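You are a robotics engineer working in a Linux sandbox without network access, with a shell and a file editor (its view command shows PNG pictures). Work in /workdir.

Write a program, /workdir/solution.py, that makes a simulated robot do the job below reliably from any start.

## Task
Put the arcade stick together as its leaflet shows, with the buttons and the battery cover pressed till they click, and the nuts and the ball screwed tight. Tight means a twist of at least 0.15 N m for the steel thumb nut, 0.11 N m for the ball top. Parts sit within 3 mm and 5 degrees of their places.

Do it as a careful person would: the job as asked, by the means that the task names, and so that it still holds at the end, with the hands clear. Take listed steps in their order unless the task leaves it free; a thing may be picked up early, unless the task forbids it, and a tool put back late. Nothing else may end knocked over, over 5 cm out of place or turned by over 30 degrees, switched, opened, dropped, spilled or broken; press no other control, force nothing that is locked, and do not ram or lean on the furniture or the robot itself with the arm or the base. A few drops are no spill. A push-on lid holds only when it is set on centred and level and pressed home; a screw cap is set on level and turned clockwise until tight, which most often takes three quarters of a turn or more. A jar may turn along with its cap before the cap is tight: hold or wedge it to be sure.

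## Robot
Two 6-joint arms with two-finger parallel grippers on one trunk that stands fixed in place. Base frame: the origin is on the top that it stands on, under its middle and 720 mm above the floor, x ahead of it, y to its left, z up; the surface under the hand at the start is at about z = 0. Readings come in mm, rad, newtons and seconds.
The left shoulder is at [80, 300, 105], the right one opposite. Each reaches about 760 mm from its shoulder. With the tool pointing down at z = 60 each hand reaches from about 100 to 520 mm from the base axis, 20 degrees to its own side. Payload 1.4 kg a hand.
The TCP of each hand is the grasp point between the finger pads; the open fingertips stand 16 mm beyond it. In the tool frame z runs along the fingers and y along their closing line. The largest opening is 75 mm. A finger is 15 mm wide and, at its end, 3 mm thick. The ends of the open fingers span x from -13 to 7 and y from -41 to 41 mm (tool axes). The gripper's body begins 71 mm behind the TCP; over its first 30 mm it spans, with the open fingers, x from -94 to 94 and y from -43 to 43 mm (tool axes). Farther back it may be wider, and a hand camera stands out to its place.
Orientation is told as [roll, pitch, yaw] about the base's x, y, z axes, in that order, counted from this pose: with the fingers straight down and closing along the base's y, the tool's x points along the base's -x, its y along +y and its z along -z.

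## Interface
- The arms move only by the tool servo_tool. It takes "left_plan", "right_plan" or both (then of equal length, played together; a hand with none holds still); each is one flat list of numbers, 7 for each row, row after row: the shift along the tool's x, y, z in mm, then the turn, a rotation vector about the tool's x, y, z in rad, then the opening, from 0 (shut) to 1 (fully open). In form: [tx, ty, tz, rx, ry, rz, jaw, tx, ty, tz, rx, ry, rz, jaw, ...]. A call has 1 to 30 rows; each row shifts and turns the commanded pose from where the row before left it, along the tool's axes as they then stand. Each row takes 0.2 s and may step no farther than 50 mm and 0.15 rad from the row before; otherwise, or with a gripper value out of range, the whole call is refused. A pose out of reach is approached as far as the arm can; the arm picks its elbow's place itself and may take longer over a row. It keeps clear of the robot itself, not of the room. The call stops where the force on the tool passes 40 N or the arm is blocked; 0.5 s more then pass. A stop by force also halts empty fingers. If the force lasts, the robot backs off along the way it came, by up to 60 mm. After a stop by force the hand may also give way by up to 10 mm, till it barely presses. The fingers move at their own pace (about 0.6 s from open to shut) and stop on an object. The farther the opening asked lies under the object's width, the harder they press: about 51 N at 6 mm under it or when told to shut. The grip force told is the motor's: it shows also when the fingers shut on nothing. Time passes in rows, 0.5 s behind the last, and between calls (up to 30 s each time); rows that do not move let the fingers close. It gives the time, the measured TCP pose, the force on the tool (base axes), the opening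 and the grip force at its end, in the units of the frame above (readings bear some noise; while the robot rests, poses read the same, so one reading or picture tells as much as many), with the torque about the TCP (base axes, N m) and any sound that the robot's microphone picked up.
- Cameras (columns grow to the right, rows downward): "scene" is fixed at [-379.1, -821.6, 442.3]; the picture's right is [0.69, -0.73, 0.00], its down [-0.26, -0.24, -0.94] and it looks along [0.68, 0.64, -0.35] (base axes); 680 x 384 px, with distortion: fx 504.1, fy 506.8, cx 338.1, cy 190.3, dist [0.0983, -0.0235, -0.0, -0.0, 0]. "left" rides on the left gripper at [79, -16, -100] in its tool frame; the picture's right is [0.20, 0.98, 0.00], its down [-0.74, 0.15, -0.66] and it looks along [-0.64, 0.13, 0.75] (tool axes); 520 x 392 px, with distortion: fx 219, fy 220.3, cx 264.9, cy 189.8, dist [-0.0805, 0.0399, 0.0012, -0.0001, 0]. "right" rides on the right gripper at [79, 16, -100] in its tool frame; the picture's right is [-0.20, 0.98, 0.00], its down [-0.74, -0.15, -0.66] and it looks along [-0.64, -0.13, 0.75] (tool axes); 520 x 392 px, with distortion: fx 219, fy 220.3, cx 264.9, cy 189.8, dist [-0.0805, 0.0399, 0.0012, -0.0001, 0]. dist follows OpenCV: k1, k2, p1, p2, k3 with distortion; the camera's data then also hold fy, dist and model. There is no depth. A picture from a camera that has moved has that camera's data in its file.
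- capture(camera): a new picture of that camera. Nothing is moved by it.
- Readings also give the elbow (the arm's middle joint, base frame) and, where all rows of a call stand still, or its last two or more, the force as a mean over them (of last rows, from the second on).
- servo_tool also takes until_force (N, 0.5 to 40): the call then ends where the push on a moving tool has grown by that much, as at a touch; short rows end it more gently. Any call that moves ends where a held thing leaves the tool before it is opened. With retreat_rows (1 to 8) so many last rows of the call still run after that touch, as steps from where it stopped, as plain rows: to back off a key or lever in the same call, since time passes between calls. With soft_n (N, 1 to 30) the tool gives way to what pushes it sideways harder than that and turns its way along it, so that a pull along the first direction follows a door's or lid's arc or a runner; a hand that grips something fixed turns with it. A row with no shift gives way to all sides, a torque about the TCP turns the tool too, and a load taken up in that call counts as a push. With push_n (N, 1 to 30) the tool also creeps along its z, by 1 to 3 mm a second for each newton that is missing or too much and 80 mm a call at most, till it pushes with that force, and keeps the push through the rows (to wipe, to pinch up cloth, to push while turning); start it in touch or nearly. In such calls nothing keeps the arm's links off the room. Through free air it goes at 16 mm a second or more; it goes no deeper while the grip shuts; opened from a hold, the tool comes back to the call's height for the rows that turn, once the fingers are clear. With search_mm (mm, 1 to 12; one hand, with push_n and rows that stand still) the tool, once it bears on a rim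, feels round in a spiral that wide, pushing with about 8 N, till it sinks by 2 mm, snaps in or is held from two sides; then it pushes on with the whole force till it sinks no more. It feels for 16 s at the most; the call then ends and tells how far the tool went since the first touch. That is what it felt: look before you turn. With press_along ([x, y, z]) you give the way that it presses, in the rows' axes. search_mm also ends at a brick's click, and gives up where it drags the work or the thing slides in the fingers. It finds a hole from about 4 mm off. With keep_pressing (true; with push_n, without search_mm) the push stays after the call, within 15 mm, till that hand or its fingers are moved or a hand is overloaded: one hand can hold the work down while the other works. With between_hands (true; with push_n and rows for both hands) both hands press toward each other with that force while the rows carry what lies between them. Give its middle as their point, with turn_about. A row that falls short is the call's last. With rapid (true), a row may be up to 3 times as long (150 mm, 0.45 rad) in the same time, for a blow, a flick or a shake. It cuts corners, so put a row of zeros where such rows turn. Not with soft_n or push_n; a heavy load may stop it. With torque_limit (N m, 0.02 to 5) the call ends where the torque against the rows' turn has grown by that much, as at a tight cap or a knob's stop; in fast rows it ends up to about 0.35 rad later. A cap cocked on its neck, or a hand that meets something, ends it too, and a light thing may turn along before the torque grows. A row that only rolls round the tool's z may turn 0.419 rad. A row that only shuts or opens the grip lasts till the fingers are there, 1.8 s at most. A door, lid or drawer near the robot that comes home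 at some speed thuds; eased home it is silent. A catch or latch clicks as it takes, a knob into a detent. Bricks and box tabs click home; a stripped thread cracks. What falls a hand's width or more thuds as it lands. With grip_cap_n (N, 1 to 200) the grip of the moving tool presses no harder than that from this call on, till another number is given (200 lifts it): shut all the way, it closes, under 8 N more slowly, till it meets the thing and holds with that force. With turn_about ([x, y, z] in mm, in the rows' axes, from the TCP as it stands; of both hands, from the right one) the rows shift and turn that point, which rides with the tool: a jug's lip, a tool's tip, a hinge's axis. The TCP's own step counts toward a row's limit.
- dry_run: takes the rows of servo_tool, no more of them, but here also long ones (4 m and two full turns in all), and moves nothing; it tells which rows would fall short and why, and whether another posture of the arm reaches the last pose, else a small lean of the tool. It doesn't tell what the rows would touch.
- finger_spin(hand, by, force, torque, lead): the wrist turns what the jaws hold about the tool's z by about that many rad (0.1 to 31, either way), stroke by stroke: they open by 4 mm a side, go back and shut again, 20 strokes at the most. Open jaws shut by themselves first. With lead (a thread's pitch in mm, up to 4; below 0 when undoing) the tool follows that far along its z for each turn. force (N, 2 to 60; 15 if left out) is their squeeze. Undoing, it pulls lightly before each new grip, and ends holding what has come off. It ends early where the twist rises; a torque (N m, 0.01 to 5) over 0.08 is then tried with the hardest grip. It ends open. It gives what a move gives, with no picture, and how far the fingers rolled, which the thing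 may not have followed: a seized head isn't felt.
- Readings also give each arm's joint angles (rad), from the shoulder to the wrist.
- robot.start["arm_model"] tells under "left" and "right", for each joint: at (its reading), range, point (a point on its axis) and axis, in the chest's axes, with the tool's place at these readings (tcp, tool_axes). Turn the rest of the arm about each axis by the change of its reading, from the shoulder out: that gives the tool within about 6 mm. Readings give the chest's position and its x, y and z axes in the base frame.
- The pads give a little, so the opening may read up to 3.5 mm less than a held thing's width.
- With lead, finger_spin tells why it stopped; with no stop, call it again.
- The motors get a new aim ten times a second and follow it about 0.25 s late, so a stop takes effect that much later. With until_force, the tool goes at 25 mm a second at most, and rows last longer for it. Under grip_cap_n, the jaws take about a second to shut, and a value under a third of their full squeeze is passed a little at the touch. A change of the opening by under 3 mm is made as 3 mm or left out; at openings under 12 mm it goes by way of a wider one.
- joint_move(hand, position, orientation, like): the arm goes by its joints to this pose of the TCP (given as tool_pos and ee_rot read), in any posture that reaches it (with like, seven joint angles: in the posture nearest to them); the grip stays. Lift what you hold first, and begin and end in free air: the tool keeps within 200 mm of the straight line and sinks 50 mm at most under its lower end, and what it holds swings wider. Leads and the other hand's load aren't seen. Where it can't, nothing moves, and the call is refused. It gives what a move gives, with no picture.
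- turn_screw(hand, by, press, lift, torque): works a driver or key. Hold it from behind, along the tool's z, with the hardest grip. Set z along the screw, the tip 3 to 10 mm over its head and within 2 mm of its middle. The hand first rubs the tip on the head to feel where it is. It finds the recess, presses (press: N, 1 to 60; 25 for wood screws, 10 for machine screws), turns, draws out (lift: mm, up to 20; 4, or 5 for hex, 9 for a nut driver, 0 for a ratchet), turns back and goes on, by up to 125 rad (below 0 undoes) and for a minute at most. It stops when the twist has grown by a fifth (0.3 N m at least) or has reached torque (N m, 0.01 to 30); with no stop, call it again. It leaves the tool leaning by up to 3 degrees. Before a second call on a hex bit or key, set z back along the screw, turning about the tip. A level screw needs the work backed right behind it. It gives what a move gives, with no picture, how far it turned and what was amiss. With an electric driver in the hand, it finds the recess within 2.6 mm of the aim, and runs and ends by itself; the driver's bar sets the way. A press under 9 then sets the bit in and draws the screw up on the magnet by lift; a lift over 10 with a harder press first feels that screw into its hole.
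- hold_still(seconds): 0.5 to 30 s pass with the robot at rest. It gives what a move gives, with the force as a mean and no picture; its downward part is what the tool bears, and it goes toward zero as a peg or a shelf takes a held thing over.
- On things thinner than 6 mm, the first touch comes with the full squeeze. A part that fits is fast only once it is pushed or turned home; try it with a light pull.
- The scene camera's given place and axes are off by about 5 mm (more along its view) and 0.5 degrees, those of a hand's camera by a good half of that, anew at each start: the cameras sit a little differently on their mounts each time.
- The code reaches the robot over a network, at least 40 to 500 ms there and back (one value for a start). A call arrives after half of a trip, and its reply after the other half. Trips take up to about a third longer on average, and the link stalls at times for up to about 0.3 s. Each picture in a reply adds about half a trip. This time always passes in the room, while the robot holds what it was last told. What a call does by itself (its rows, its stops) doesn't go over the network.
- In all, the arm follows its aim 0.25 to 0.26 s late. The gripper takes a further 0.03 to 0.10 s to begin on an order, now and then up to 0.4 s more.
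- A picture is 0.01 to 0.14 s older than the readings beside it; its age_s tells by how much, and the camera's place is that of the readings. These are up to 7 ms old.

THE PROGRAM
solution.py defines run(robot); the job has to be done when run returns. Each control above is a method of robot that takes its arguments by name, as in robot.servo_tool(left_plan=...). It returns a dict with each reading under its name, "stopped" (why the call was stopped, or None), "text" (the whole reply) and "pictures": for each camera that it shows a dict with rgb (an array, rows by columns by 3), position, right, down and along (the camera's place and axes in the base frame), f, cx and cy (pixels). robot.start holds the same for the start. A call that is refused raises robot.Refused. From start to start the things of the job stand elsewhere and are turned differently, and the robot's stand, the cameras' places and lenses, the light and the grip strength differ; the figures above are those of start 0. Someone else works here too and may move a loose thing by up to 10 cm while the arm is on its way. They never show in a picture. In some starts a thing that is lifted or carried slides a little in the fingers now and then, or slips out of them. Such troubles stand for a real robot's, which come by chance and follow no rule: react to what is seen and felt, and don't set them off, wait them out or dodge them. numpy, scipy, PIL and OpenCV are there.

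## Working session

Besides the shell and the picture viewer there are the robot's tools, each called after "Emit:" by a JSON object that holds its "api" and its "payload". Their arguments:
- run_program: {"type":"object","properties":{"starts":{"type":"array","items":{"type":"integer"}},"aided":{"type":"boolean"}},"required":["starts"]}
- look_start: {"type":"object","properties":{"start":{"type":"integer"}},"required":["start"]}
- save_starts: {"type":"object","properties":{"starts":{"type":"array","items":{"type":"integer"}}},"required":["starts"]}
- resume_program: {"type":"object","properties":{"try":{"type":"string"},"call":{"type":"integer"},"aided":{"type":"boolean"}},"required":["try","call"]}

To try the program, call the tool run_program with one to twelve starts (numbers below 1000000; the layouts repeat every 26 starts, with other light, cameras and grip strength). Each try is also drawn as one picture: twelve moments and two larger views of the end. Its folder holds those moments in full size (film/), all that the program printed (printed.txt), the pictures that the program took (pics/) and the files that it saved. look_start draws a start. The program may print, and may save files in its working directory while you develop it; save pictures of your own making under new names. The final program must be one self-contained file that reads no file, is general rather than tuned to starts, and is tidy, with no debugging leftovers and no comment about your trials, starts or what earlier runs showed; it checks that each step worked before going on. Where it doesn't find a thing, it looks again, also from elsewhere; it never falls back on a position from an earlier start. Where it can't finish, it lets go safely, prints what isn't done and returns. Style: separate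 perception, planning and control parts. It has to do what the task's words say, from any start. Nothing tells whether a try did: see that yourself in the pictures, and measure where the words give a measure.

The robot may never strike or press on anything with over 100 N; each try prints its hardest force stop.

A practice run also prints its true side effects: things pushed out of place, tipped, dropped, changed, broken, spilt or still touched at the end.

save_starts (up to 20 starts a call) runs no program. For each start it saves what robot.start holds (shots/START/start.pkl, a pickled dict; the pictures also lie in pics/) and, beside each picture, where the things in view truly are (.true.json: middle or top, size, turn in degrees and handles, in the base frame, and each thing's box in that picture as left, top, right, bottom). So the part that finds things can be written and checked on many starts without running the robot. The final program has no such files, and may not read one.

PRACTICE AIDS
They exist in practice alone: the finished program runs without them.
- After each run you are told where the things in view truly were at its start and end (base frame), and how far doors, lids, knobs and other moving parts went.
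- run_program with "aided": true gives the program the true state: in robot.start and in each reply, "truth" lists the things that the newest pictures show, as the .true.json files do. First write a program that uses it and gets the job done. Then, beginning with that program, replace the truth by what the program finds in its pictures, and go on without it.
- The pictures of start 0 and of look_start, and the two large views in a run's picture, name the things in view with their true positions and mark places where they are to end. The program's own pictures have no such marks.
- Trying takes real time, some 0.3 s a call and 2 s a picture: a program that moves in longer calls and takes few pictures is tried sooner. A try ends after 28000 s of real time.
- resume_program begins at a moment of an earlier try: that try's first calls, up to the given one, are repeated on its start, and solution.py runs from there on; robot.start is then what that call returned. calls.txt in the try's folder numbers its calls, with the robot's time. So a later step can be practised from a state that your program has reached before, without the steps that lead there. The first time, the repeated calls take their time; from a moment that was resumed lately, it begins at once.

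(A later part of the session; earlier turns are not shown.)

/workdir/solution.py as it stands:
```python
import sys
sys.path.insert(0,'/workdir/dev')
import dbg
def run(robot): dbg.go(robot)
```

```bash
cd /workdir; cat > dev/t38.py <<'E'
import re,glob,numpy as np,sys
k=int(sys.argv[1]);R=[]
for d in sorted(glob.glob('/workdir/runs/03[0-57-9]_*')+glob.glob('/workdir/runs/04*')):
    try: T=open(d+'/debug.txt').read()
    except: continue
    p=[x for x in re.split(r'^=== ',T,flags=re.M) if x.startswith(f'{k} ')]
    if not p: continue
    L=p[0].split('\n');i=[n for n,l in enumerate(L) if 'feel_in True' in l]
    if not i: continue
    i=i[-1];P=[np.array(re.search(r'part \[(.*?)\]',l)[1].split(),float) for l in L[i-1:i+3] if 'part [' in l]
    F=[np.array(re.search(r'F \[(.*?)\]',l)[1].split(),float) for l in L[i-1:i+3] if 'part [' in l]
    y=int(re.search(r' y(-?\d+) F',L[i-1])[1]);h=[l for l in L if 'grasped' in l or 'SLID' in l][-1]
    c=np.array([re.search(r'\[(.*?)\]',l)[1].split() for l in L[:i] if l.startswith('  case [')][-1],float)
    R.append((y,*(np.mean(P,0)[:2]-c[:2]),p[0].count('feel_in False')))
    if len(sys.argv)>2: print(d[-11:],y,np.mean(P,0)[:2].round(1),'case seen',c[:2],'F',np.mean(F,0)[:2].round(1),R[-1][-1],h[:50])
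R=np.array(R);print(k,len(R),'mean',R[:,1:3].mean(0).round(2),'sd',R[:,1:3].std(0).round(2),'fails',R[:,3].mean().round(2))
E
python3 dev/t38.py 1 v; for k in 0 2 3 4 5 6 7 8 9 10 11 12 13 14 15; do python3 dev/t38.py $k; done
```

```text
030_start13 89 [1.6 0.2] case seen [0.13 0.17] F [ 0.9 -0. ] 2   grasped [ 0.54 -0.   15.2 ] axis [0.2 0.4] 0.71
030_start14 91 [-1.1 -0.3] case seen [ 1.3  -0.69] F [-0.5  0.1] 1   grasped [-3.17  0.03 15.45] axis [16.1  0. ] 0.8
/030_start4 86 [-0.4  0. ] case seen [-0.24 -0.61] F [ 0.3 -0.2] 1   grasped [ 0.94  0.01 16.38] axis [ 0.  -0.1] 0.8
/030_start8 91 [-0.8 -0.1] case seen [-0.23 -0.17] F [0.5 0.7] 3   held SLID [ 0.67  0.1  20.01] axis [ 4.  -0.3] 0
032_start10 89 [-1.2 -0.5] case seen [-0.06  0.4 ] F [ 0.1 -0.4] 0   held SLID [-0.46 -0.12 19.37] axis [ 1.5 -0.1] 0
032_start12 86 [-0.9 -0.3] case seen [-0.44 -0.14] F [1.2 0.7] 0   grasped [-0.25 -0.   14.98] axis [ 0.3 -0.2] 0.8
032_start16 94 [0.  0.5] case seen [0.39 0.35] F [-0.9 -0.5] 0   held SLID [-0.92  0.07 19.18] axis [ 2.4 -0.2] 0
032_start18 87 [ 1.3 -0.2] case seen [0.67 0.37] F [0.3 0.3] 1   grasped [ 0.28  0.01 14.75] axis [ 0.3 -0.4] 0.8
/032_start2 82 [ 0.1 -0.8] case seen [-0.14  0.04] F [0.3 0.6] 3   grasped [-0.18  0.16 13.67] axis [0.2 0.1] 0.87
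032_start24 -4 [-0.   0.3] case seen [-0.94 -0.28] F [-0.7 -0.4] 0   grasped [-1.56  0.06 15.55] axis [0.4 0.1] 0.58
/032_start3 81 [ 0.4 -0.5] case seen [-0.29 -0.57] F [-0.4 -0.5] 2   grasped [ 2.67  0.25 15.59] axis [ 0.2 -0.2] 0.8
/034_start1 -2 [-0.2 -2.5] case seen [-0.49 -1.62] F [0.6 0.3] 7   held SLID [ 4.04 -0.34 16.88] axis [-18.3   1.5]
035_start29 81 [0.8 0.2] case seen [ 0.88 -0.28] F [-0.4 -0.4] 1   grasped [-1.11  0.05 15.54] axis [-0.1 -0.2] 0.9
035_start31 92 [-0.3 -0.8] case seen [-0.36  0.01] F [-0.1 -0.5] 0   grasped [-0.56  0.16 15.92] axis [-0.1 -0.3] 0.9
035_start32 89 [ 0.4 -0.3] case seen [-0.06 -0.06] F [-0.8 -1.1] 0   grasped [ 1.77  0.09 15.48] axis [ 0.1 -0.3] 0.9
035_start33 83 [ 1.3 -0.5] case seen [ 0.17 -0.12] F [ 0.2 -0.1] 0   grasped [-0.08 -0.15 15.21] axis [-0.  -0.1] 0.8
035_start35 85 [ 0.4 -0.9] case seen [ 0.24 -0.39] F [ 0.  -0.7] 2   grasped [ 1.05  0.06 16.24] axis [-0.1 -0. ] 0.9
035_start36 88 [ 0.8 -0.2] case seen [0.17 0.28] F [0.8 0.1] 1   grasped [-0.33  0.05 14.92] axis [ 0.3 -0.2] 1.0
035_start37 81 [0.9 0.7] case seen [-0.31  0.33] F [-1.7 -0.6] 0   grasped [ 0.74  0.06 15.58] axis [ 0.1 -0.1] 0.9
035_start38 86 [1.8 0.2] case seen [ 0.76 -0.11] F [ 0.1 -0.1] 2   held SLID [-0.38  0.22 13.72] axis [-2.7 -0.2] 0
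035_start42 94 [ 1.  -0.5] case seen [0.48 0.08] F [-0.2 -0.1] 2   held SLID [ 1.82  0.34 15.37] axis [-4.1 -0.1] 0
035_start44 86 [ 0.6 -0.7] case seen [ 0.01 -0.29] F [0.5 0.5] 2   grasped [ 0.8  -0.13 15.58] axis [ 0.  -0.2] 0.9
035_start50 87 [-0.2 -1.1] case seen [-0.16 -0.24] F [ 0.5 -0.3] 2   grasped [ 1.91  0.04 15.85] axis [-7.8 -0.1] 1.0
037_start52 95 [ 0.4 -0.6] case seen [-0.31 -0.14] F [1.4 0.9] 0   grasped [-0.4  -0.03 15.76] axis [-0.1 -0.2] 0.9
037_start54 83 [ 1.2 -1.4] case seen [ 0.09 -0.09] F [0.  0.4] 13   held SLID [-0.86  0.09 13.99] axis [-2.1  0.1] 0
037_start56 86 [ 0.1 -0.5] case seen [-0.07  0.27] F [ 0.  -0.2] 5   held SLID [ 0.45  0.17 13.74] axis [-2.6 -0.1] 0
037_start60 91 [1.  0.3] case seen [0.51 0.3 ] F [-0.3  0.1] 0   held SLID [ 0.02 -0.05 15.74] axis [-1.   0.2] 0
037_start65 90 [ 0.1 -0.7] case seen [-0.76 -0.47] F [0.2 0.9] 2   grasped [ 0.66  0.07 16.28] axis [-0.1 -0.1] 0.9
037_start66 92 [-0.3  0.1] case seen [ 0.39 -0.11] F [-0.5 -0.5] 0   grasped [-3.12 -0.11 17.  ] axis [16.   0.1] 0.9
037_start67 83 [-0.1 -0.4] case seen [-0.26 -0.07] F [-0.  -0.3] 0   grasped [ 0.48 -0.05 16.98] axis [-0.1 -0.1] 0.9
037_start69 86 [1.5 0.3] case seen [0.28 0.21] F [-0.   0.4] 0   grasped [-0.61 -0.04 16.1 ] axis [0.2 0.1] 0.98
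037_start71 92 [-0.  -0.5] case seen [ 0.18 -0.16] F [0.6 0.2] 0   grasped [ 0.19 -0.06 14.44] axis [ 0.2 -0.4] 0.9
037_start72 88 [0.5 0.5] case seen [0.23 0.47] F [ 0.6 -0. ] 6   held SLID [-1.65  0.06 14.39] axis [0.2 0.2] 0.9
037_start73 94 [ 0.5 -1.1] case seen [0.4 0.1] F [0.7 0.1] 7   grasped [ 0.36  0.08 18.07] axis [-7.8 -0.3] 0.9
037_start74 90 [ 0.4 -0.7] case seen [-0.08 -0.15] F [0.1 0.8] 0   grasped [ 0.08  0.05 15.98] axis [ 0.2 -0.3] 0.9
1 35 mean [ 0.27 -0.27] sd [0.75 0.5 ] fails 1.86
0 37 mean [-0.55  0.1 ] sd [0.65 0.6 ] fails 0.03
2 29 mean [ 0.09 -0.07] sd [0.75 0.53] fails 0.1
3 29 mean [0.02 0.13] sd [0.53 0.52] fails 0.17
4 29 mean [0.04 0.06] sd [0.56 0.41] fails 1.0
5 29 mean [ 0.06 -0.04] sd [0.43 0.5 ] fails 0.1
6 29 mean [ 0.03 -0.04] sd [0.57 0.51] fails 0.07
7 29 mean [ 0.23 -0.18] sd [0.5  0.45] fails 0.03
8 29 mean [ 0.16 -0.09] sd [0.57 0.33] fails 0.1
9 29 mean [-0.01  0.11] sd [0.48 0.46] fails 0.0
10 28 mean [0.23 0.02] sd [0.63 0.61] fails 0.0
11 27 mean [ 0.15 -0.07] sd [0.74 0.62] fails 0.04
12 28 mean [-0.01  0.05] sd [0.51 0.49] fails 0.11
13 28 mean [ 0.29 -0.38] sd [0.6  0.76] fails 0.0
14 28 mean [ 0.44 -0.54] sd [1.17 1.01] fails 0.21
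15 27 mean [ 1.01 -1.52] sd [1.06 1.05] fails 2.44
```

```bash
cd /workdir; python3 dev/t38.py 15 v | cut -c1-130; python3 dev/sm.py -v 037 | grep -E "nut|ball" | sed -E 's/set\([^)]*\) //g' | cut -c1-150
```

```text
030_start13 45 [ 3.  -3.5] case seen [-0.29 -0.96] F [1.6 1.2] 21   grasped [ 7.42  0.22 19.37] axis [-29.8  -0.1] 0
030_start14 48 [-1.9  0.4] case seen [-0.81  0.46] F [2.2 0. ] 0   grasped [ 1.5   0.45 19.26] axis [-8.4 -0.3] 1.0
/030_start2 38 [ 1.4 -2.7] case seen [0.38 0.23] F [1.  0.6] 28   grasped [ 4.02  0.02 20.9 ] axis [-7.7 -0.1] 0.8
/030_start4 41 [ 1.6 -2.9] case seen [-0.53 -0.28] F [-0.4 -0.2] 7   grasped [ 2.1   0.12 18.78] axis [-15.1   0.2] 0
/030_start8 39 [-0.  -0.8] case seen [-0.71  0.11] F [0.  1.2] 0   grasped [ 7.1   0.34 19.57] axis [-23.5   0.2] 0
035_start27 43 [ 1.2 -0.3] case seen [0.06 0.43] F [1.5 1. ] 0   grasped [ 1.96  0.46 21.37] axis [-7.9 -0.1] 0.8
035_start29 37 [ 2.1 -2.8] case seen [-0.42 -0.13] F [1.2 0.8] 2   grasped [ 5.98  0.11 21.48] axis [-15.8  -0.1] 0
035_start31 48 [ 0.8 -2.5] case seen [-0.34 -0.56] F [ 0.2 -0.2] 0   grasped [ 4.69  0.05 21.  ] axis [-15.8   0.2] 0
035_start32 43 [ 1.4 -1.4] case seen [ 0.01 -0.02] F [ 1.8 -0. ] 0   grasped [ 1.54  0.07 18.94] axis [-8.1 -0.1] 0.8
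035_start35 40 [ 1.2 -0.8] case seen [0.24 0.24] F [-0.7  0.4] 0   grasped [ 0.21  0.21 19.69] axis [-0.2 -0. ] 0.8
035_start37 -84 [0.3 1.1] case seen [ 0.53 -0.19] F [0.2 0.2] 0   grasped [-3.    0.36 20.25] axis [15.7  0.3] 0.7
035_start38 41 [ 2.  -1.6] case seen [-0.57  0.21] F [ 0.3 -0.4] 1   grasped [ 3.5   0.11 19.99] axis [-8.2  0.1] 0.8
035_start42 140 [ 0.6 -0.3] case seen [-0.79  0.05] F [0.2 0.8] 0   held SLID [-1.48  0.03 16.13] axis [15.8 -0.1] 0
035_start44 42 [-0.2 -1.8] case seen [-0.72  0.01] F [ 0.4 -0.8] 0   grasped [ 0.31  0.26 17.3 ] axis [ 0.6 -0.6] 0.7
035_start50 -63 [-1.6 -1.2] case seen [-0.81 -0.66] F [0.9 0.1] 0   held SLID [ 1.09 -0.07 18.83] axis [12.2  0.3] 0
037_start52 51 [ 0.4 -0.6] case seen [-0.4  -0.08] F [0.3 1.2] 0   grasped [ 0.41 -0.1  18.83] axis [0.1 0.2] 0.79
037_start54 38 [ 1.7 -0.5] case seen [0.15 0.46] F [-0.2  1.6] 0   grasped [ 2.06  0.32 21.63] axis [-8.   0.1] 0.8
037_start56 41 [ 1.  -2.5] case seen [-0.31 -0.1 ] F [ 0.  -0.2] 1   grasped [ 3.97  0.14 20.8 ] axis [-16.2   0.1] 0
037_start60 31 [-0.6 -2.6] case seen [-0.55 -0.63] F [ 0.8 -0.4] 0   grasped [ 7.59  0.32 20.85] axis [-16.1   0.3] 0
037_start65 45 [ 0.4 -2.3] case seen [ 0.11 -0.11] F [0.4 0.8] 1   grasped [ 1.57  0.14 19.55] axis [-7.8 -0.1] 0.8
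037_start66 31 [ 2.  -1.6] case seen [ 0.53 -0.14] F [-0.3  0.9] 0   grasped [ 8.16  0.1  19.88] axis [-16.1  -0.1] 0
037_start67 37 [-0.6 -1.8] case seen [-0.68 -0.16] F [0.2 0.5] 1   grasped [ 1.58  0.16 20.33] axis [-8.1 -0.2] 0.8
037_start69 42 [ 0.6 -3.2] case seen [0.13 0.28] F [-1.   0.2] 2   grasped [ 3.41  0.22 21.36] axis [-15.6  -0.1] 1
037_start71 47 [0. 0.] case seen [0.61 0.26] F [0.7 0. ] 0   grasped [ 0.22  0.43 20.45] axis [ 0.  -0.5] 0.8
037_start72 43 [ 0.8 -1.3] case seen [-0.05 -0.19] F [ 0.2 -0. ] 0   grasped [ 1.23  0.02 19.95] axis [-7.7  0. ] 0.7
037_start73 49 [ 3.  -1.8] case seen [0.2  0.44] F [-0.   1.1] 2   grasped [ 4.45 -0.09 21.81] axis [-15.9   0.1] 0
037_start74 46 [ 1.2 -3.1] case seen [-0.39 -0.16] F [ 0.3 -0.1] 0   grasped [ 0.22  0.1  22.5 ] axis [-7.6 -0.1] 0.9
15 27 mean [ 1.01 -1.52] sd [1.06 1.05] fails 2.44
   11 thumb nut     r-6 l-0 c24 g0.57 in1 [-0. 0.3 12.8] turns6.1 strokes 18 stops 3 Mz 0.47
   12 thumb nut     r-58 l-0 c27 g0.85 inFAIL1 [-0.8 1.9 18.5] in1 [ 0.3 0. 12.9] turns6.1 strokes 11 stops 1 Mz 0.4
   15 ball top      r53 l-0 c39 g0.79 in1 [ 0.5 -0.5 47.3] turns3.0 strokes 5 stops 1 Mz 0.68
   11 thumb nut     r5 l16 c23 g0.83 in1 [ 0.8 -0.2 12.7] turns6.2 strokes 19 stops 2 Mz 0.39
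   12 thumb nut     r-120 l-16 c13 g0.87 in1 [-0.7 -1. 12.8] turns6.2 strokes 12 stops 1 Mz 0.51
   15 ball top      r-8 l8 c25 PLANS4 g0.86 g0.88 in1 [ 1.9 -0.2 47.2] turns3.0 strokes 5 stops 1 Mz 0.79 |1x SETDOWN [314.   41.6   0. ] yaw -0.0 til
   11 thumb nut     r31 l8 c18 g0.95 in1 [ 0.5 0.4 12.7] turns6.1 strokes 19 stops 1 Mz 0.46
   12 thumb nut     r-7 l-0 c42 g0.82 inFAIL2 [ 2.3 0.3 17.8] in1 [-0.6 0.2 12.9] turns6.1 strokes 11 stops 1 Mz 0.46
   15 ball top      r7 l16 c24 g0.96 inFAIL1 [-0.8 -0.4 53.9] in1 [ 0.9 -2.7 47.5] turns3.0 strokes 5 stops 1 Mz 0.7
   11 thumb nut     r124 l-16 c20 g0.88 in1 [-0.7 -0.3 13.4] turns6.2 strokes 22 stops 1 Mz 0.38
   12 thumb nut     r100 l-0 c45 g0.79 in1 [-0.9 -0.7 12.4] turns6.3 strokes 13 stops 3 Mz 0.49
   15 ball top      r-17 l16 c12 g0.69 in1 [-0.6 -2.7 47.6] turns3.0 strokes 5 stops 1 Mz 0.69
   11 thumb nut     r115 l-16 c43 g0.92 in1 [-0. -0.4 13. ] turns6.1 strokes 20 stops 1 Mz 0.43
   12 thumb nut     r48 l16 c13 g0.00 in1 [-0.1 0.4 14.4] turns6.1 strokes 11 stops 1 Mz 0.53 |1x SLID [ 0.89 -0.22 18.11] axis [-15.3  -0.3
   15 ball top      r7 l8 c24 PLANS4 g0.85 g0.85 inFAIL1 [-3.2 -1. 54.1] in1 [ 0.7 -1.8 47.5] turns3.0 strokes 5 stops 1 Mz 0.61 |1x SETDOWN [312.9  4
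   11 thumb nut     r3 l-0 c43 g0.88 in1 [ 0.3 0.8 12.6] turns6.0 strokes 20 stops 1 Mz 0.48
   12 thumb nut     r2 l8 c37 g0.98 in1 [-0.3 -0.3 12.1] turns6.0 strokes 11 stops 2 Mz 0.4
   15 ball top      r5 l16 c19 g0.97 in1 [ 2. -1.7 48. ] turns3.0 strokes 5 stops 1 Mz 0.76
   11 thumb nut     r-15 l8 c17 g0.97 in1 [ 0.8 0.1 13.1] turns6.0 strokes 18 stops 1 Mz 0.48
   12 thumb nut     r-6 l-0 c26 g0.85 in1 [ 0.1 0.2 12.6] turns6.1 strokes 11 stops 1 Mz 0.51
   15 ball top      r27 l8 c15 g0.86 inFAIL1 [-2. 1.2 53.7] in1 [-0.5 -1.7 47.3] turns3.0 strokes 5 stops 1 Mz 0.83
   11 thumb nut     r-2 l8 c48 g0.97 in1 [ 0.3 -0.3 13. ] turns6.1 strokes 19 stops 2 Mz 0.39
   12 thumb nut     r-3 l-0 c13 g0.91 in1 [ 0.3 -0.1 12.8] turns6.1 strokes 11 stops 1 Mz 0.41
   15 ball top      r4 l16 c24 g1.00 inFAIL1 [-0.3 0.5 54.3] inFAIL1 [-0.2 -0.6 54. ] in1 [ 0.1 -3.9 47.7] turns3.0 strokes 5 stops 1 Mz 0.59
   11 thumb nut     r7 l-0 c27 g0.87 in1 [ 0.3 0.3 12.6] turns6.1 strokes 19 stops 1 Mz 0.44
   12 thumb nut     r-95 l-0 c28 g0.90 in1 [ 1.3 0.6 13.1] turns6.1 strokes 11 stops 1 Mz 0.38
   15 ball top      r94 l-0 c32 g0.83 in1 [-0. -0.1 47.6] turns3.0 strokes 5 stops 1 Mz 0.88
   11 thumb nut     r-4 l8 c26 g0.95 in1 [-0.6 -0.6 12.9] turns6.1 strokes 18 stops 1 Mz 0.52
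   12 thumb nut     r112 l-0 c19 g0.80 in1 [-0.4 0.2 12.9] turns6.1 strokes 11 stops 1 Mz 0.4
   15 ball top      r14 l8 c14 g0.79 in1 [ 0.5 -1.4 47.4] turns3.0 strokes 5 stops 1 Mz 0.82
   11 thumb nut     r3 l16 c31 g0.95 in1 [ 1.7 -0. 13.2] turns6.1 strokes 19 stops 1 Mz 0.45
   12 thumb nut     r-4 l-0 c30 g0.85 in1 [ 1.1 0.3 13. ] turns6.1 strokes 11 stops 1 Mz 0.45
   15 ball top      r6 l16 c24 g0.89 inFAIL1 [-0.7 0.1 53.9] inFAIL1 [ 0.4 0.2 53.9] in1 [ 3.2 -1.6 47.6] turns3.0 strokes 5 stops 1 Mz 0.47
   11 thumb nut     r3 l-0 c23 g0.93 in1 [ 0.6 1.1 12.9] turns6.1 strokes 19 stops 1 Mz 0.39
   12 thumb nut     r-36 l-0 c29 g0.87 in1 [ 0.8 0.2 14. ] turns6.1 strokes 11 stops 1 Mz 0.38
   15 ball top      r-25 l8 c14 g0.98 in1 [ 1.6 -2.7 47.6] turns3.0 strokes 5 stops 1 Mz 0.83
```

```bash
cd /workdir; cat > dev/build.sh <<'E'
#!/bin/sh
cd /workdir; cat src/*.py > solution.py; python3 -c "import ast,sys;ast.parse(open('solution.py').read())"; wc -l solution.py
E
chmod +x dev/build.sh; dev/build.sh; python3 -m pyflakes solution.py 2>&1 | head; awk 'length>120' solution.py
```

```text
1687 solution.py
python3.13: No module named pyflakes
```

Emit:
{"api": "run_program", "payload": {"starts": [79,81,83,84,85,87,88,89,90,94,96,101]}}

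```text
start 79: the program ran to its end; ended at 1666 s after 1224 calls; force stops 0; side effects: none; picture: runs/038_start79/film.png
truly, at the start (base frame, mm): arcade stick case middle [298.0, -205.0, 32.0], turned -92.0 degrees; joystick unit middle [438.0, -155.0, 38.0], turned 0.0 degrees; shaft sleeve middle [325.0, -33.0, 17.0], turned -103.0 degrees; dust washer middle [144.0, -14.0, 6.0], turned -67.0 degrees; battery pack middle [116.0, -416.0, 17.0], turned -75.0 degrees; battery cover middle [164.0, -283.0, 7.0], turned -82.0 degrees; white arcade button middle [197.0, -517.0, 14.0], turned -61.0 degrees; white arcade button middle [337.0, -528.0, 14.0], turned -105.0 degrees; red arcade button middle [285.0, -394.0, 14.0], turned -76.0 degrees; yellow arcade button middle [337.0, -447.0, 14.0], turned -88.0 degrees; green arcade button middle [352.0, -382.0, 14.0], turned -90.0 degrees; blue arcade button middle [222.0, -437.0, 14.0], turned -116.0 degrees; orange arcade button middle [430.0, -356.0, 14.0], turned -60.0 degrees; purple arcade button middle [389.0, -436.0, 14.0], turned -93.0 degrees; steel thumb nut middle [303.0, 33.0, 5.0], turned -127.0 degrees; steel thumb nut middle [425.0, 43.0, 5.0], turned -82.0 degrees
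truly, at the end (base frame, mm): arcade stick case middle [298.0, -205.0, 32.0], turned -92.0 degrees; joystick unit middle [294.0, -117.0, 62.0], turned 87.0 degrees; shaft sleeve middle [294.0, -117.0, 71.0], turned -121.0 degrees; dust washer middle [294.0, -117.0, 60.0], turned -100.0 degrees; battery cover middle [358.0, -193.0, 53.0], turned -92.0 degrees; white arcade button middle [357.0, -313.0, 45.0], turned -3.0 degrees; white arcade button middle [359.0, -269.0, 45.0], turned -63.0 degrees; red arcade button middle [300.0, -209.0, 45.0], turned -34.0 degrees; yellow arcade button middle [306.0, -257.0, 45.0], turned -61.0 degrees; green arcade button middle [302.0, -305.0, 45.0], turned -92.0 degrees; blue arcade button middle [246.0, -203.0, 45.0], turned -59.0 degrees; orange arcade button middle [252.0, -251.0, 45.0], turned -2.0 degrees; purple arcade button middle [248.0, -299.0, 45.0], turned -65.0 degrees; steel thumb nut middle [249.0, -115.0, 58.0], turned 143.0 degrees; steel thumb nut middle [337.0, -118.0, 58.0], turned -127.0 degrees; ball top middle [294.0, -117.0, 106.0], turned -95.0 degrees
The arcade stick is put together.

start 81: the program ran to its end; ended at 1767 s after 1097 calls; force stops 0; side effects: none; picture: runs/038_start81/film.png
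truly, at the start (base frame, mm): arcade stick case middle [272.0, -206.0, 32.0], turned -99.0 degrees; joystick unit middle [440.0, -150.0, 38.0], turned 1.0 degrees; shaft sleeve middle [224.0, -13.0, 17.0], turned -78.0 degrees; dust washer middle [107.0, -83.0, 6.0], turned -61.0 degrees; battery pack middle [132.0, -405.0, 17.0], turned -74.0 degrees; battery cover middle [213.0, -453.0, 7.0], turned -104.0 degrees; white arcade button middle [288.0, -505.0, 14.0], turned -122.0 degrees; white arcade button middle [443.0, -414.0, 14.0], turned -52.0 degrees; red arcade button middle [288.0, -392.0, 14.0], turned -95.0 degrees; yellow arcade button middle [360.0, -451.0, 14.0], turned -94.0 degrees; green arcade button middle [359.0, -388.0, 14.0], turned -89.0 degrees; blue arcade button middle [297.0, -447.0, 14.0], turned -105.0 degrees; orange arcade button middle [427.0, -332.0, 14.0], turned -104.0 degrees; purple arcade button middle [450.0, -476.0, 14.0], turned -81.0 degrees; steel thumb nut middle [231.0, 62.0, 5.0], turned -112.0 degrees; steel thumb nut middle [289.0, 62.0, 5.0], turned -74.0 degrees
truly, at the end (base frame, mm): arcade stick case middle [272.0, -206.0, 32.0], turned -99.0 degrees; joystick unit middle [279.0, -118.0, 62.0], turned 81.0 degrees; shaft sleeve middle [279.0, -118.0, 71.0], turned -116.0 degrees; dust washer middle [280.0, -118.0, 60.0], turned -101.0 degrees; battery cover middle [333.0, -201.0, 53.0], turned 81.0 degrees; white arcade button middle [317.0, -320.0, 45.0], turned -88.0 degrees; white arcade button middle [324.0, -277.0, 45.0], turned -1.0 degrees; red arcade button middle [273.0, -210.0, 45.0], turned -74.0 degrees; yellow arcade button middle [274.0, -259.0, 45.0], turned -73.0 degrees; green arcade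 button middle [264.0, -306.0, 45.0], turned -69.0 degrees; blue arcade button middle [221.0, -198.0, 45.0], turned -24.0 degrees; orange arcade button middle [221.0, -246.0, 45.0], turned -8.0 degrees; purple arcade button middle [211.0, -293.0, 45.0], turned -75.0 degrees; steel thumb nut middle [235.0, -111.0, 58.0], turned 150.0 degrees; steel thumb nut middle [322.0, -125.0, 58.0], turned -128.0 degrees; ball top middle [279.0, -118.0, 106.0], turned -86.0 degrees
The arcade stick is put together.

start 83: the program ran to its end; ended at 1627 s after 1094 calls; force stops 0; side effects: none; picture: runs/038_start83/film.png
truly, at the start (base frame, mm): arcade stick case middle [240.0, -211.0, 32.0], turned -87.0 degrees; joystick unit middle [408.0, -177.0, 38.0], turned -1.0 degrees; shaft sleeve middle [330.0, -31.0, 17.0], turned -55.0 degrees; dust washer middle [150.0, -12.0, 6.0], turned -74.0 degrees; battery pack middle [119.0, -457.0, 17.0], turned -69.0 degrees; battery cover middle [221.0, -454.0, 7.0], turned -98.0 degrees; white arcade button middle [278.0, -508.0, 14.0], turned -74.0 degrees; white arcade button middle [371.0, -534.0, 14.0], turned -92.0 degrees; red arcade button middle [399.0, -334.0, 14.0], turned -122.0 degrees; yellow arcade button middle [336.0, -468.0, 14.0], turned -89.0 degrees; green arcade button middle [340.0, -402.0, 14.0], turned -85.0 degrees; blue arcade button middle [283.0, -422.0, 14.0], turned -93.0 degrees; orange arcade button middle [430.0, -401.0, 14.0], turned -109.0 degrees; purple arcade button middle [457.0, -488.0, 14.0], turned -127.0 degrees; steel thumb nut middle [238.0, 43.0, 5.0], turned -73.0 degrees; steel thumb nut middle [341.0, 55.0, 5.0], turned -117.0 degrees
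truly, at the end (base frame, mm): arcade stick case middle [240.0, -211.0, 32.0], turned -87.0 degrees; joystick unit middle [227.0, -123.0, 62.0], turned 92.0 degrees; shaft sleeve middle [227.0, -124.0, 71.0], turned -70.0 degrees; dust washer middle [226.0, -123.0, 60.0], turned -101.0 degrees; battery cover middle [298.0, -194.0, 53.0], turned 93.0 degrees; white arcade button middle [306.0, -269.0, 45.0], turned -26.0 degrees; white arcade button middle [308.0, -313.0, 45.0], turned -59.0 degrees; red arcade button middle [242.0, -215.0, 45.0], turned -103.0 degrees; yellow arcade button middle [253.0, -262.0, 45.0], turned -57.0 degrees; green arcade button middle [253.0, -310.0, 45.0], turned -67.0 degrees; blue arcade button middle [188.0, -213.0, 45.0], turned -60.0 degrees; orange arcade button middle [198.0, -261.0, 45.0], turned -76.0 degrees; purple arcade button middle [199.0, -309.0, 45.0], turned -140.0 degrees; steel thumb nut middle [271.0, -121.0, 58.0], turned -99.0 degrees; steel thumb nut middle [183.0, -126.0, 58.0], turned -88.0 degrees; ball top middle [227.0, -123.0, 106.0], turned -71.0 degrees
The arcade stick is put together.

start 84: the program ran to its end; ended at 1590 s after 1094 calls; force stops 0; side effects: none; picture: runs/038_start84/film.png
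truly, at the start (base frame, mm): arcade stick case middle [239.0, -211.0, 32.0], turned -91.0 degrees; joystick unit middle [412.0, -201.0, 38.0], turned -7.0 degrees; shaft sleeve middle [404.0, -86.0, 17.0], turned -97.0 degrees; battery pack middle [137.0, -497.0, 17.0], turned -68.0 degrees; battery cover middle [196.0, -407.0, 7.0], turned -100.0 degrees; white arcade button middle [250.0, -515.0, 14.0], turned -104.0 degrees; white arcade button middle [421.0, -479.0, 14.0], turned -101.0 degrees; red arcade button middle [292.0, -394.0, 14.0], turned -95.0 degrees; yellow arcade button middle [357.0, -460.0, 14.0], turned -83.0 degrees; green arcade button middle [447.0, -319.0, 14.0], turned -96.0 degrees; blue arcade button middle [358.0, -388.0, 14.0], turned -111.0 degrees; orange arcade button middle [424.0, -372.0, 14.0], turned -83.0 degrees; purple arcade button middle [474.0, -458.0, 14.0], turned -101.0 degrees; steel thumb nut middle [267.0, 84.0, 5.0], turned -112.0 degrees; steel thumb nut middle [415.0, 55.0, 5.0], turned -72.0 degrees; ball top middle [393.0, -32.0, 16.0], turned -86.0 degrees
truly, at the end (base frame, mm): arcade stick case middle [239.0, -211.0, 32.0], turned -91.0 degrees; joystick unit middle [232.0, -122.0, 62.0], turned 89.0 degrees; shaft sleeve middle [232.0, -122.0, 71.0], turned -66.0 degrees; dust washer middle [233.0, -121.0, 60.0], turned -143.0 degrees; battery cover middle [298.0, -198.0, 53.0], turned 88.0 degrees; white arcade button middle [299.0, -318.0, 45.0], turned -60.0 degrees; white arcade button middle [300.0, -274.0, 45.0], turned -87.0 degrees; red arcade button middle [240.0, -215.0, 45.0], turned -51.0 degrees; yellow arcade button middle [247.0, -263.0, 45.0], turned -54.0 degrees; green arcade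 button middle [244.0, -311.0, 45.0], turned -23.0 degrees; blue arcade button middle [187.0, -210.0, 45.0], turned -97.0 degrees; orange arcade button middle [194.0, -258.0, 45.0], turned -39.0 degrees; purple arcade button middle [190.0, -306.0, 45.0], turned -118.0 degrees; steel thumb nut middle [276.0, -124.0, 58.0], turned -153.0 degrees; steel thumb nut middle [189.0, -122.0, 58.0], turned -164.0 degrees; ball top middle [232.0, -122.0, 106.0], turned -88.0 degrees
The arcade stick is put together.

start 85: the program ran to its end; ended at 1641 s after 1005 calls; force stops 0; side effects: none; picture: runs/038_start85/film.png
truly, at the start (base frame, mm): arcade stick case middle [296.0, -213.0, 32.0], turned -95.0 degrees; joystick unit middle [467.0, -208.0, 38.0], turned 20.0 degrees; shaft sleeve middle [421.0, 0.0, 17.0], turned -91.0 degrees; dust washer middle [217.0, -23.0, 6.0], turned -94.0 degrees; battery pack middle [197.0, -503.0, 17.0], turned -63.0 degrees; battery cover middle [264.0, -426.0, 7.0], turned -91.0 degrees; white arcade button middle [499.0, -491.0, 14.0], turned -79.0 degrees; white arcade button middle [360.0, -533.0, 14.0], turned -99.0 degrees; red arcade button middle [317.0, -388.0, 14.0], turned -90.0 degrees; yellow arcade button middle [400.0, -463.0, 14.0], turned -87.0 degrees; green arcade button middle [449.0, -329.0, 14.0], turned -68.0 degrees; blue arcade button middle [322.0, -443.0, 14.0], turned -73.0 degrees; orange arcade button middle [437.0, -395.0, 14.0], turned -81.0 degrees; purple arcade button middle [379.0, -411.0, 14.0], turned -81.0 degrees; steel thumb nut middle [288.0, 60.0, 5.0], turned -89.0 degrees; steel thumb nut middle [478.0, 6.0, 5.0], turned -65.0 degrees
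truly, at the end (base frame, mm): arcade stick case middle [296.0, -212.0, 32.0], turned -95.0 degrees; joystick unit middle [296.0, -125.0, 62.0], turned 85.0 degrees; shaft sleeve middle [296.0, -125.0, 71.0], turned 168.0 degrees; dust washer middle [297.0, -125.0, 60.0], turned -115.0 degrees; battery cover middle [356.0, -204.0, 53.0], turned 85.0 degrees; white arcade button middle [349.0, -324.0, 45.0], turned -54.0 degrees; white arcade button middle [353.0, -280.0, 45.0], turned -45.0 degrees; red arcade button middle [297.0, -217.0, 45.0], turned -82.0 degrees; yellow arcade button middle [301.0, -265.0, 45.0], turned -64.0 degrees; green arcade button middle [295.0, -313.0, 45.0], turned -31.0 degrees; blue arcade button middle [244.0, -208.0, 45.0], turned -35.0 degrees; orange arcade button middle [247.0, -256.0, 45.0], turned -72.0 degrees; purple arcade button middle [241.0, -304.0, 45.0], turned -73.0 degrees; steel thumb nut middle [251.0, -120.0, 58.0], turned 173.0 degrees; steel thumb nut middle [339.0, -128.0, 58.0], turned -106.0 degrees; ball top middle [296.0, -125.0, 106.0], turned -43.0 degrees
The arcade stick is put together.

start 87: the program ran to its end; ended at 1735 s after 1048 calls; force stops 0; side effects: none; picture: runs/038_start87/film.png
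truly, at the start (base frame, mm): arcade stick case middle [258.0, -207.0, 32.0], turned -95.0 degrees; joystick unit middle [406.0, -216.0, 38.0], turned 6.0 degrees; shaft sleeve middle [323.0, -4.0, 17.0], turned -53.0 degrees; dust washer middle [234.0, 26.0, 6.0], turned -74.0 degrees; battery pack middle [181.0, -513.0, 17.0], turned -91.0 degrees; battery cover middle [225.0, -423.0, 7.0], turned -83.0 degrees; white arcade button middle [292.0, -527.0, 14.0], turned -105.0 degrees; white arcade button middle [461.0, -524.0, 14.0], turned -65.0 degrees; red arcade button middle [297.0, -400.0, 14.0], turned -87.0 degrees; yellow arcade button middle [357.0, -463.0, 14.0], turned -99.0 degrees; green arcade button middle [421.0, -337.0, 14.0], turned -83.0 degrees; blue arcade button middle [293.0, -458.0, 14.0], turned -113.0 degrees; orange arcade button middle [355.0, -392.0, 14.0], turned -87.0 degrees; purple arcade button middle [466.0, -453.0, 14.0], turned -106.0 degrees; steel thumb nut middle [389.0, -32.0, 5.0], turned -120.0 degrees; steel thumb nut middle [432.0, 46.0, 5.0], turned -112.0 degrees
truly, at the end (base frame, mm): arcade stick case middle [258.0, -207.0, 32.0], turned -95.0 degrees; joystick unit middle [258.0, -119.0, 62.0], turned 86.0 degrees; dust washer middle [259.0, -119.0, 60.0], turned -95.0 degrees; battery cover middle [318.0, -198.0, 53.0], turned 85.0 degrees; white arcade button middle [316.0, -274.0, 45.0], turned -51.0 degrees; white arcade button middle [312.0, -317.0, 45.0], turned 65.0 degrees; red arcade button middle [260.0, -211.0, 45.0], turned -61.0 degrees; yellow arcade button middle [264.0, -259.0, 45.0], turned -74.0 degrees; green arcade button middle [258.0, -307.0, 45.0], turned -43.0 degrees; blue arcade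 button middle [206.0, -202.0, 45.0], turned -28.0 degrees; orange arcade button middle [210.0, -251.0, 45.0], turned -77.0 degrees; purple arcade button middle [204.0, -298.0, 45.0], turned -126.0 degrees; steel thumb nut middle [214.0, -115.0, 58.0], turned 167.0 degrees; steel thumb nut middle [301.0, -122.0, 58.0], turned -67.0 degrees; ball top middle [258.0, -119.0, 106.0], turned -56.0 degrees; cover plate middle [408.0, 350.0, 7.0], turned -90.0 degrees
The arcade stick is put together.

start 88: the program ran to its end; ended at 1809 s after 1134 calls; force stops 0; side effects: none; picture: runs/038_start88/film.png
truly, at the start (base frame, mm): arcade stick case middle [336.0, -203.0, 32.0], turned -91.0 degrees; joystick unit middle [472.0, -136.0, 38.0], turned 3.0 degrees; shaft sleeve middle [333.0, -11.0, 17.0], turned -64.0 degrees; battery pack middle [243.0, -500.0, 17.0], turned -100.0 degrees; battery cover middle [179.0, -365.0, 7.0], turned -74.0 degrees; white arcade button middle [331.0, -518.0, 14.0], turned -94.0 degrees; white arcade button middle [535.0, -456.0, 14.0], turned -72.0 degrees; red arcade button middle [342.0, -378.0, 14.0], turned -80.0 degrees; yellow arcade button middle [394.0, -464.0, 14.0], turned -88.0 degrees; green arcade button middle [409.0, -391.0, 14.0], turned -97.0 degrees; blue arcade button middle [309.0, -452.0, 14.0], turned -85.0 degrees; orange arcade button middle [499.0, -297.0, 14.0], turned -87.0 degrees; purple arcade button middle [495.0, -388.0, 14.0], turned -97.0 degrees; ball top middle [456.0, 12.0, 16.0], turned -85.0 degrees; switchboard base middle [353.0, 350.0, 37.0], turned -90.0 degrees; yellow mister bottle middle [192.0, -642.0, 46.0], turned -99.0 degrees
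truly, at the end (base frame, mm): arcade stick case middle [335.0, -203.0, 32.0], turned -91.0 degrees; joystick unit middle [327.0, -115.0, 62.0], turned 89.0 degrees; shaft sleeve middle [327.0, -115.0, 71.0], turned -81.0 degrees; dust washer middle [326.0, -115.0, 60.0], turned -75.0 degrees; battery cover middle [394.0, -189.0, 53.0], turned 90.0 degrees; white arcade button middle [398.0, -265.0, 45.0], turned -65.0 degrees; white arcade button middle [397.0, -309.0, 45.0], turned -28.0 degrees; red arcade button middle [337.0, -207.0, 45.0], turned -66.0 degrees; yellow arcade button middle [345.0, -255.0, 45.0], turned -59.0 degrees; green arcade button middle [342.0, -303.0, 45.0], turned -96.0 degrees; blue arcade button middle [283.0, -202.0, 45.0], turned -42.0 degrees; orange arcade button middle [291.0, -250.0, 45.0], turned 2.0 degrees; purple arcade button middle [288.0, -298.0, 45.0], turned 172.0 degrees; steel thumb nut middle [284.0, -114.0, 58.0], turned -145.0 degrees; steel thumb nut middle [372.0, -115.0, 58.0], turned -94.0 degrees; ball top middle [327.0, -115.0, 106.0], turned 48.0 degrees
Trying again: the green button slipped out of the fingers.
The arcade stick is put together.

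start 89: the program ran to its end; ended at 1727 s after 1115 calls; force stops 0; side effects: none; picture: runs/038_start89/film.png
truly, at the start (base frame, mm): arcade stick case middle [317.0, -202.0, 32.0], turned -99.0 degrees; joystick unit middle [472.0, -154.0, 38.0], turned 1.0 degrees; shaft sleeve middle [315.0, -18.0, 17.0], turned -93.0 degrees; dust washer middle [396.0, 26.0, 6.0], turned -68.0 degrees; battery pack middle [210.0, -448.0, 17.0], turned -81.0 degrees; battery cover middle [264.0, -402.0, 7.0], turned -90.0 degrees; white arcade button middle [349.0, -470.0, 14.0], turned -94.0 degrees; white arcade button middle [473.0, -513.0, 14.0], turned -66.0 degrees; red arcade button middle [324.0, -395.0, 14.0], turned -95.0 degrees; yellow arcade button middle [277.0, -498.0, 14.0], turned -69.0 degrees; green arcade button middle [474.0, -293.0, 14.0], turned -94.0 degrees; blue arcade button middle [389.0, -406.0, 14.0], turned -81.0 degrees; orange arcade button middle [450.0, -382.0, 14.0], turned -88.0 degrees; purple arcade button middle [473.0, -458.0, 14.0], turned -98.0 degrees; steel thumb nut middle [325.0, 72.0, 5.0], turned -123.0 degrees; steel thumb nut middle [490.0, -57.0, 5.0], turned -116.0 degrees
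truly, at the end (base frame, mm): arcade stick case middle [317.0, -202.0, 32.0], turned -99.0 degrees; joystick unit middle [323.0, -113.0, 62.0], turned 81.0 degrees; shaft sleeve middle [323.0, -113.0, 71.0], turned -118.0 degrees; dust washer middle [323.0, -114.0, 60.0], turned -76.0 degrees; battery cover middle [377.0, -197.0, 53.0], turned 81.0 degrees; white arcade button middle [370.0, -273.0, 45.0], turned -58.0 degrees; white arcade button middle [363.0, -316.0, 45.0], turned -45.0 degrees; red arcade button middle [318.0, -206.0, 45.0], turned -74.0 degrees; yellow arcade button middle [319.0, -255.0, 45.0], turned -33.0 degrees; green arcade button middle [310.0, -302.0, 45.0], turned -88.0 degrees; blue arcade button middle [265.0, -194.0, 45.0], turned -59.0 degrees; orange arcade button middle [266.0, -243.0, 45.0], turned -82.0 degrees; purple arcade button middle [257.0, -290.0, 45.0], turned -76.0 degrees; steel thumb nut middle [279.0, -107.0, 58.0], turned -148.0 degrees; steel thumb nut middle [366.0, -120.0, 58.0], turned -124.0 degrees; ball top middle [323.0, -113.0, 106.0], turned -116.0 degrees
The arcade stick is put together.

start 90: the program ran to its end; ended at 1779 s after 1137 calls; force stops 0; side effects: none; picture: runs/038_start90/film.png
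truly, at the start (base frame, mm): arcade stick case middle [275.0, -202.0, 32.0], turned -95.0 degrees; joystick unit middle [418.0, -188.0, 38.0], turned -2.0 degrees; shaft sleeve middle [421.0, -104.0, 17.0], turned -81.0 degrees; dust washer middle [234.0, -14.0, 6.0], turned -105.0 degrees; battery pack middle [125.0, -371.0, 17.0], turned -103.0 degrees; battery cover middle [207.0, -424.0, 7.0], turned -82.0 degrees; white arcade button middle [367.0, -405.0, 14.0], turned -100.0 degrees; white arcade button middle [358.0, -536.0, 14.0], turned -95.0 degrees; red arcade button middle [269.0, -392.0, 14.0], turned -70.0 degrees; yellow arcade button middle [350.0, -463.0, 14.0], turned -87.0 degrees; green arcade button middle [438.0, -306.0, 14.0], turned -102.0 degrees; blue arcade button middle [264.0, -492.0, 14.0], turned -99.0 degrees; orange arcade button middle [449.0, -387.0, 14.0], turned -85.0 degrees; purple arcade button middle [496.0, -460.0, 14.0], turned -70.0 degrees; steel thumb nut middle [289.0, 31.0, 5.0], turned -100.0 degrees; steel thumb nut middle [354.0, 6.0, 5.0], turned -119.0 degrees
truly, at the end (base frame, mm): arcade stick case middle [275.0, -202.0, 32.0], turned -95.0 degrees; joystick unit middle [274.0, -114.0, 62.0], turned 84.0 degrees; shaft sleeve middle [274.0, -114.0, 71.0], turned -98.0 degrees; dust washer middle [274.0, -113.0, 60.0], turned -124.0 degrees; battery cover middle [335.0, -193.0, 53.0], turned 86.0 degrees; white arcade button middle [333.0, -269.0, 45.0], turned -74.0 degrees; white arcade button middle [329.0, -313.0, 45.0], turned -69.0 degrees; red arcade button middle [276.0, -206.0, 45.0], turned -27.0 degrees; yellow arcade button middle [281.0, -255.0, 45.0], turned -61.0 degrees; green arcade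 button middle [275.0, -302.0, 45.0], turned 179.0 degrees; blue arcade button middle [223.0, -198.0, 45.0], turned -43.0 degrees; orange arcade button middle [227.0, -246.0, 45.0], turned -14.0 degrees; purple arcade button middle [221.0, -294.0, 45.0], turned -74.0 degrees; steel thumb nut middle [318.0, -117.0, 58.0], turned -143.0 degrees; steel thumb nut middle [230.0, -110.0, 58.0], turned 168.0 degrees; ball top middle [274.0, -114.0, 106.0], turned -55.0 degrees
The arcade stick is put together.

start 94: the program ran to its end; ended at 1578 s after 1061 calls; force stops 0; side effects: none; picture: runs/038_start94/film.png
truly, at the start (base frame, mm): arcade stick case middle [305.0, -206.0, 32.0], turned -85.0 degrees; joystick unit middle [492.0, -185.0, 38.0], turned -1.0 degrees; shaft sleeve middle [319.0, -4.0, 17.0], turned -101.0 degrees; dust washer middle [212.0, -14.0, 6.0], turned -102.0 degrees; battery pack middle [147.0, -399.0, 17.0], turned -71.0 degrees; battery cover middle [263.0, -411.0, 7.0], turned -69.0 degrees; white arcade button middle [474.0, -509.0, 14.0], turned -94.0 degrees; white arcade button middle [367.0, -526.0, 14.0], turned -72.0 degrees; red arcade button middle [331.0, -393.0, 14.0], turned -82.0 degrees; yellow arcade button middle [389.0, -457.0, 14.0], turned -86.0 degrees; green arcade button middle [401.0, -390.0, 14.0], turned -108.0 degrees; blue arcade button middle [308.0, -485.0, 14.0], turned -85.0 degrees; orange arcade button middle [456.0, -282.0, 14.0], turned -81.0 degrees; purple arcade button middle [477.0, -427.0, 14.0], turned -54.0 degrees; steel thumb nut middle [282.0, 42.0, 5.0], turned -67.0 degrees; steel thumb nut middle [468.0, -91.0, 5.0], turned -113.0 degrees
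truly, at the end (base frame, mm): arcade stick case middle [305.0, -206.0, 32.0], turned -85.0 degrees; joystick unit middle [289.0, -119.0, 62.0], turned 95.0 degrees; dust washer middle [290.0, -118.0, 60.0], turned -112.0 degrees; battery cover middle [362.0, -187.0, 53.0], turned 95.0 degrees; white arcade button middle [376.0, -307.0, 45.0], turned -59.0 degrees; white arcade button middle [372.0, -263.0, 45.0], turned -38.0 degrees; red arcade button middle [307.0, -210.0, 45.0], turned -47.0 degrees; yellow arcade button middle [319.0, -257.0, 45.0], turned -51.0 degrees; green arcade button middle [321.0, -305.0, 45.0], turned -89.0 degrees; blue arcade button middle [253.0, -210.0, 45.0], turned -36.0 degrees; orange arcade button middle [265.0, -257.0, 45.0], turned -76.0 degrees; purple arcade button middle [267.0, -305.0, 45.0], turned -34.0 degrees; steel thumb nut middle [246.0, -122.0, 58.0], turned -70.0 degrees; steel thumb nut middle [333.0, -115.0, 58.0], turned -28.0 degrees; ball top middle [289.0, -119.0, 106.0], turned 116.0 degrees; switchboard base middle [353.0, 350.0, 37.0], turned -90.0 degrees
The arcade stick is put together.

start 96: the program ran to its end; ended at 1625 s after 1126 calls; force stops 0; side effects: none; picture: runs/038_start96/film.png
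truly, at the start (base frame, mm): arcade stick case middle [269.0, -215.0, 32.0], turned -93.0 degrees; joystick unit middle [423.0, -147.0, 38.0], turned 0.0 degrees; shaft sleeve middle [223.0, -39.0, 17.0], turned -111.0 degrees; dust washer middle [111.0, -31.0, 6.0], turned -53.0 degrees; battery pack middle [126.0, -398.0, 17.0], turned -58.0 degrees; battery cover middle [216.0, -426.0, 7.0], turned -109.0 degrees; white arcade button middle [301.0, -515.0, 14.0], turned -83.0 degrees; white arcade button middle [400.0, -489.0, 14.0], turned -118.0 degrees; red arcade button middle [281.0, -395.0, 14.0], turned -74.0 degrees; yellow arcade button middle [344.0, -458.0, 14.0], turned -83.0 degrees; green arcade button middle [439.0, -273.0, 14.0], turned -120.0 degrees; blue arcade button middle [279.0, -465.0, 14.0], turned -86.0 degrees; orange arcade button middle [391.0, -394.0, 14.0], turned -113.0 degrees; purple arcade button middle [483.0, -467.0, 14.0], turned -111.0 degrees; steel thumb nut middle [271.0, -10.0, 5.0], turned -84.0 degrees; steel thumb nut middle [334.0, 45.0, 5.0], turned -93.0 degrees
truly, at the end (base frame, mm): arcade stick case middle [269.0, -215.0, 32.0], turned -93.0 degrees; joystick unit middle [266.0, -127.0, 62.0], turned 86.0 degrees; shaft sleeve middle [265.0, -127.0, 71.0], turned -112.0 degrees; dust washer middle [265.0, -128.0, 60.0], turned -87.0 degrees; battery cover middle [329.0, -205.0, 53.0], turned 87.0 degrees; white arcade button middle [326.0, -325.0, 45.0], turned -42.0 degrees; white arcade button middle [329.0, -281.0, 45.0], turned -91.0 degrees; red arcade button middle [271.0, -219.0, 45.0], turned -32.0 degrees; yellow arcade button middle [276.0, -268.0, 45.0], turned -56.0 degrees; green arcade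 button middle [272.0, -316.0, 45.0], turned -123.0 degrees; blue arcade button middle [217.0, -212.0, 45.0], turned -30.0 degrees; orange arcade button middle [223.0, -261.0, 45.0], turned -116.0 degrees; purple arcade button middle [218.0, -309.0, 45.0], turned -144.0 degrees; steel thumb nut middle [310.0, -129.0, 58.0], turned -138.0 degrees; steel thumb nut middle [222.0, -125.0, 58.0], turned 170.0 degrees; ball top middle [266.0, -127.0, 106.0], turned 177.0 degrees
The arcade stick is put together.

start 101: the program ran to its end; ended at 1745 s after 1263 calls; force stops 0; side effects: none; picture: runs/038_start101/film.png
truly, at the start (base frame, mm): arcade stick case middle [248.0, -191.0, 32.0], turned -92.0 degrees; joystick unit middle [392.0, -172.0, 38.0], turned 2.0 degrees; shaft sleeve middle [272.0, -13.0, 17.0], turned -91.0 degrees; battery pack middle [162.0, -509.0, 17.0], turned -78.0 degrees; battery cover middle [219.0, -456.0, 7.0], turned -90.0 degrees; white arcade button middle [224.0, -523.0, 14.0], turned -98.0 degrees; white arcade button middle [342.0, -520.0, 14.0], turned -75.0 degrees; red arcade button middle [405.0, -306.0, 14.0], turned -112.0 degrees; yellow arcade button middle [355.0, -449.0, 14.0], turned -87.0 degrees; green arcade button middle [243.0, -377.0, 14.0], turned -71.0 degrees; blue arcade button middle [328.0, -386.0, 14.0], turned -103.0 degrees; orange arcade button middle [392.0, -368.0, 14.0], turned -88.0 degrees; purple arcade button middle [447.0, -394.0, 14.0], turned -83.0 degrees; steel thumb nut middle [308.0, 30.0, 5.0], turned -83.0 degrees; ball top middle [401.0, -28.0, 16.0], turned -109.0 degrees; cover plate middle [408.0, 350.0, 7.0], turned -90.0 degrees
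truly, at the end (base frame, mm): arcade stick case middle [248.0, -191.0, 32.0], turned -92.0 degrees; joystick unit middle [244.0, -103.0, 62.0], turned 88.0 degrees; shaft sleeve middle [245.0, -104.0, 71.0], turned -78.0 degrees; dust washer middle [245.0, -103.0, 60.0], turned -60.0 degrees; battery cover middle [308.0, -178.0, 53.0], turned 88.0 degrees; white arcade button middle [310.0, -255.0, 45.0], turned -39.0 degrees; white arcade button middle [308.0, -299.0, 45.0], turned -47.0 degrees; red arcade button middle [250.0, -195.0, 45.0], turned -98.0 degrees; yellow arcade button middle [257.0, -243.0, 45.0], turned -59.0 degrees; green arcade button middle [253.0, -291.0, 45.0], turned -58.0 degrees; blue arcade button middle [196.0, -189.0, 45.0], turned -29.0 degrees; orange arcade button middle [203.0, -237.0, 45.0], turned -75.0 degrees; purple arcade button middle [199.0, -285.0, 45.0], turned -55.0 degrees; steel thumb nut middle [199.0, -101.0, 58.0], turned -113.0 degrees; steel thumb nut middle [287.0, -104.0, 58.0], turned -96.0 degrees; ball top middle [244.0, -103.0, 106.0], turned -95.0 degrees
Trying again: the battery cover does not go home.
Trying again: the battery cover does not go in.
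The arcade stick is put together.
```

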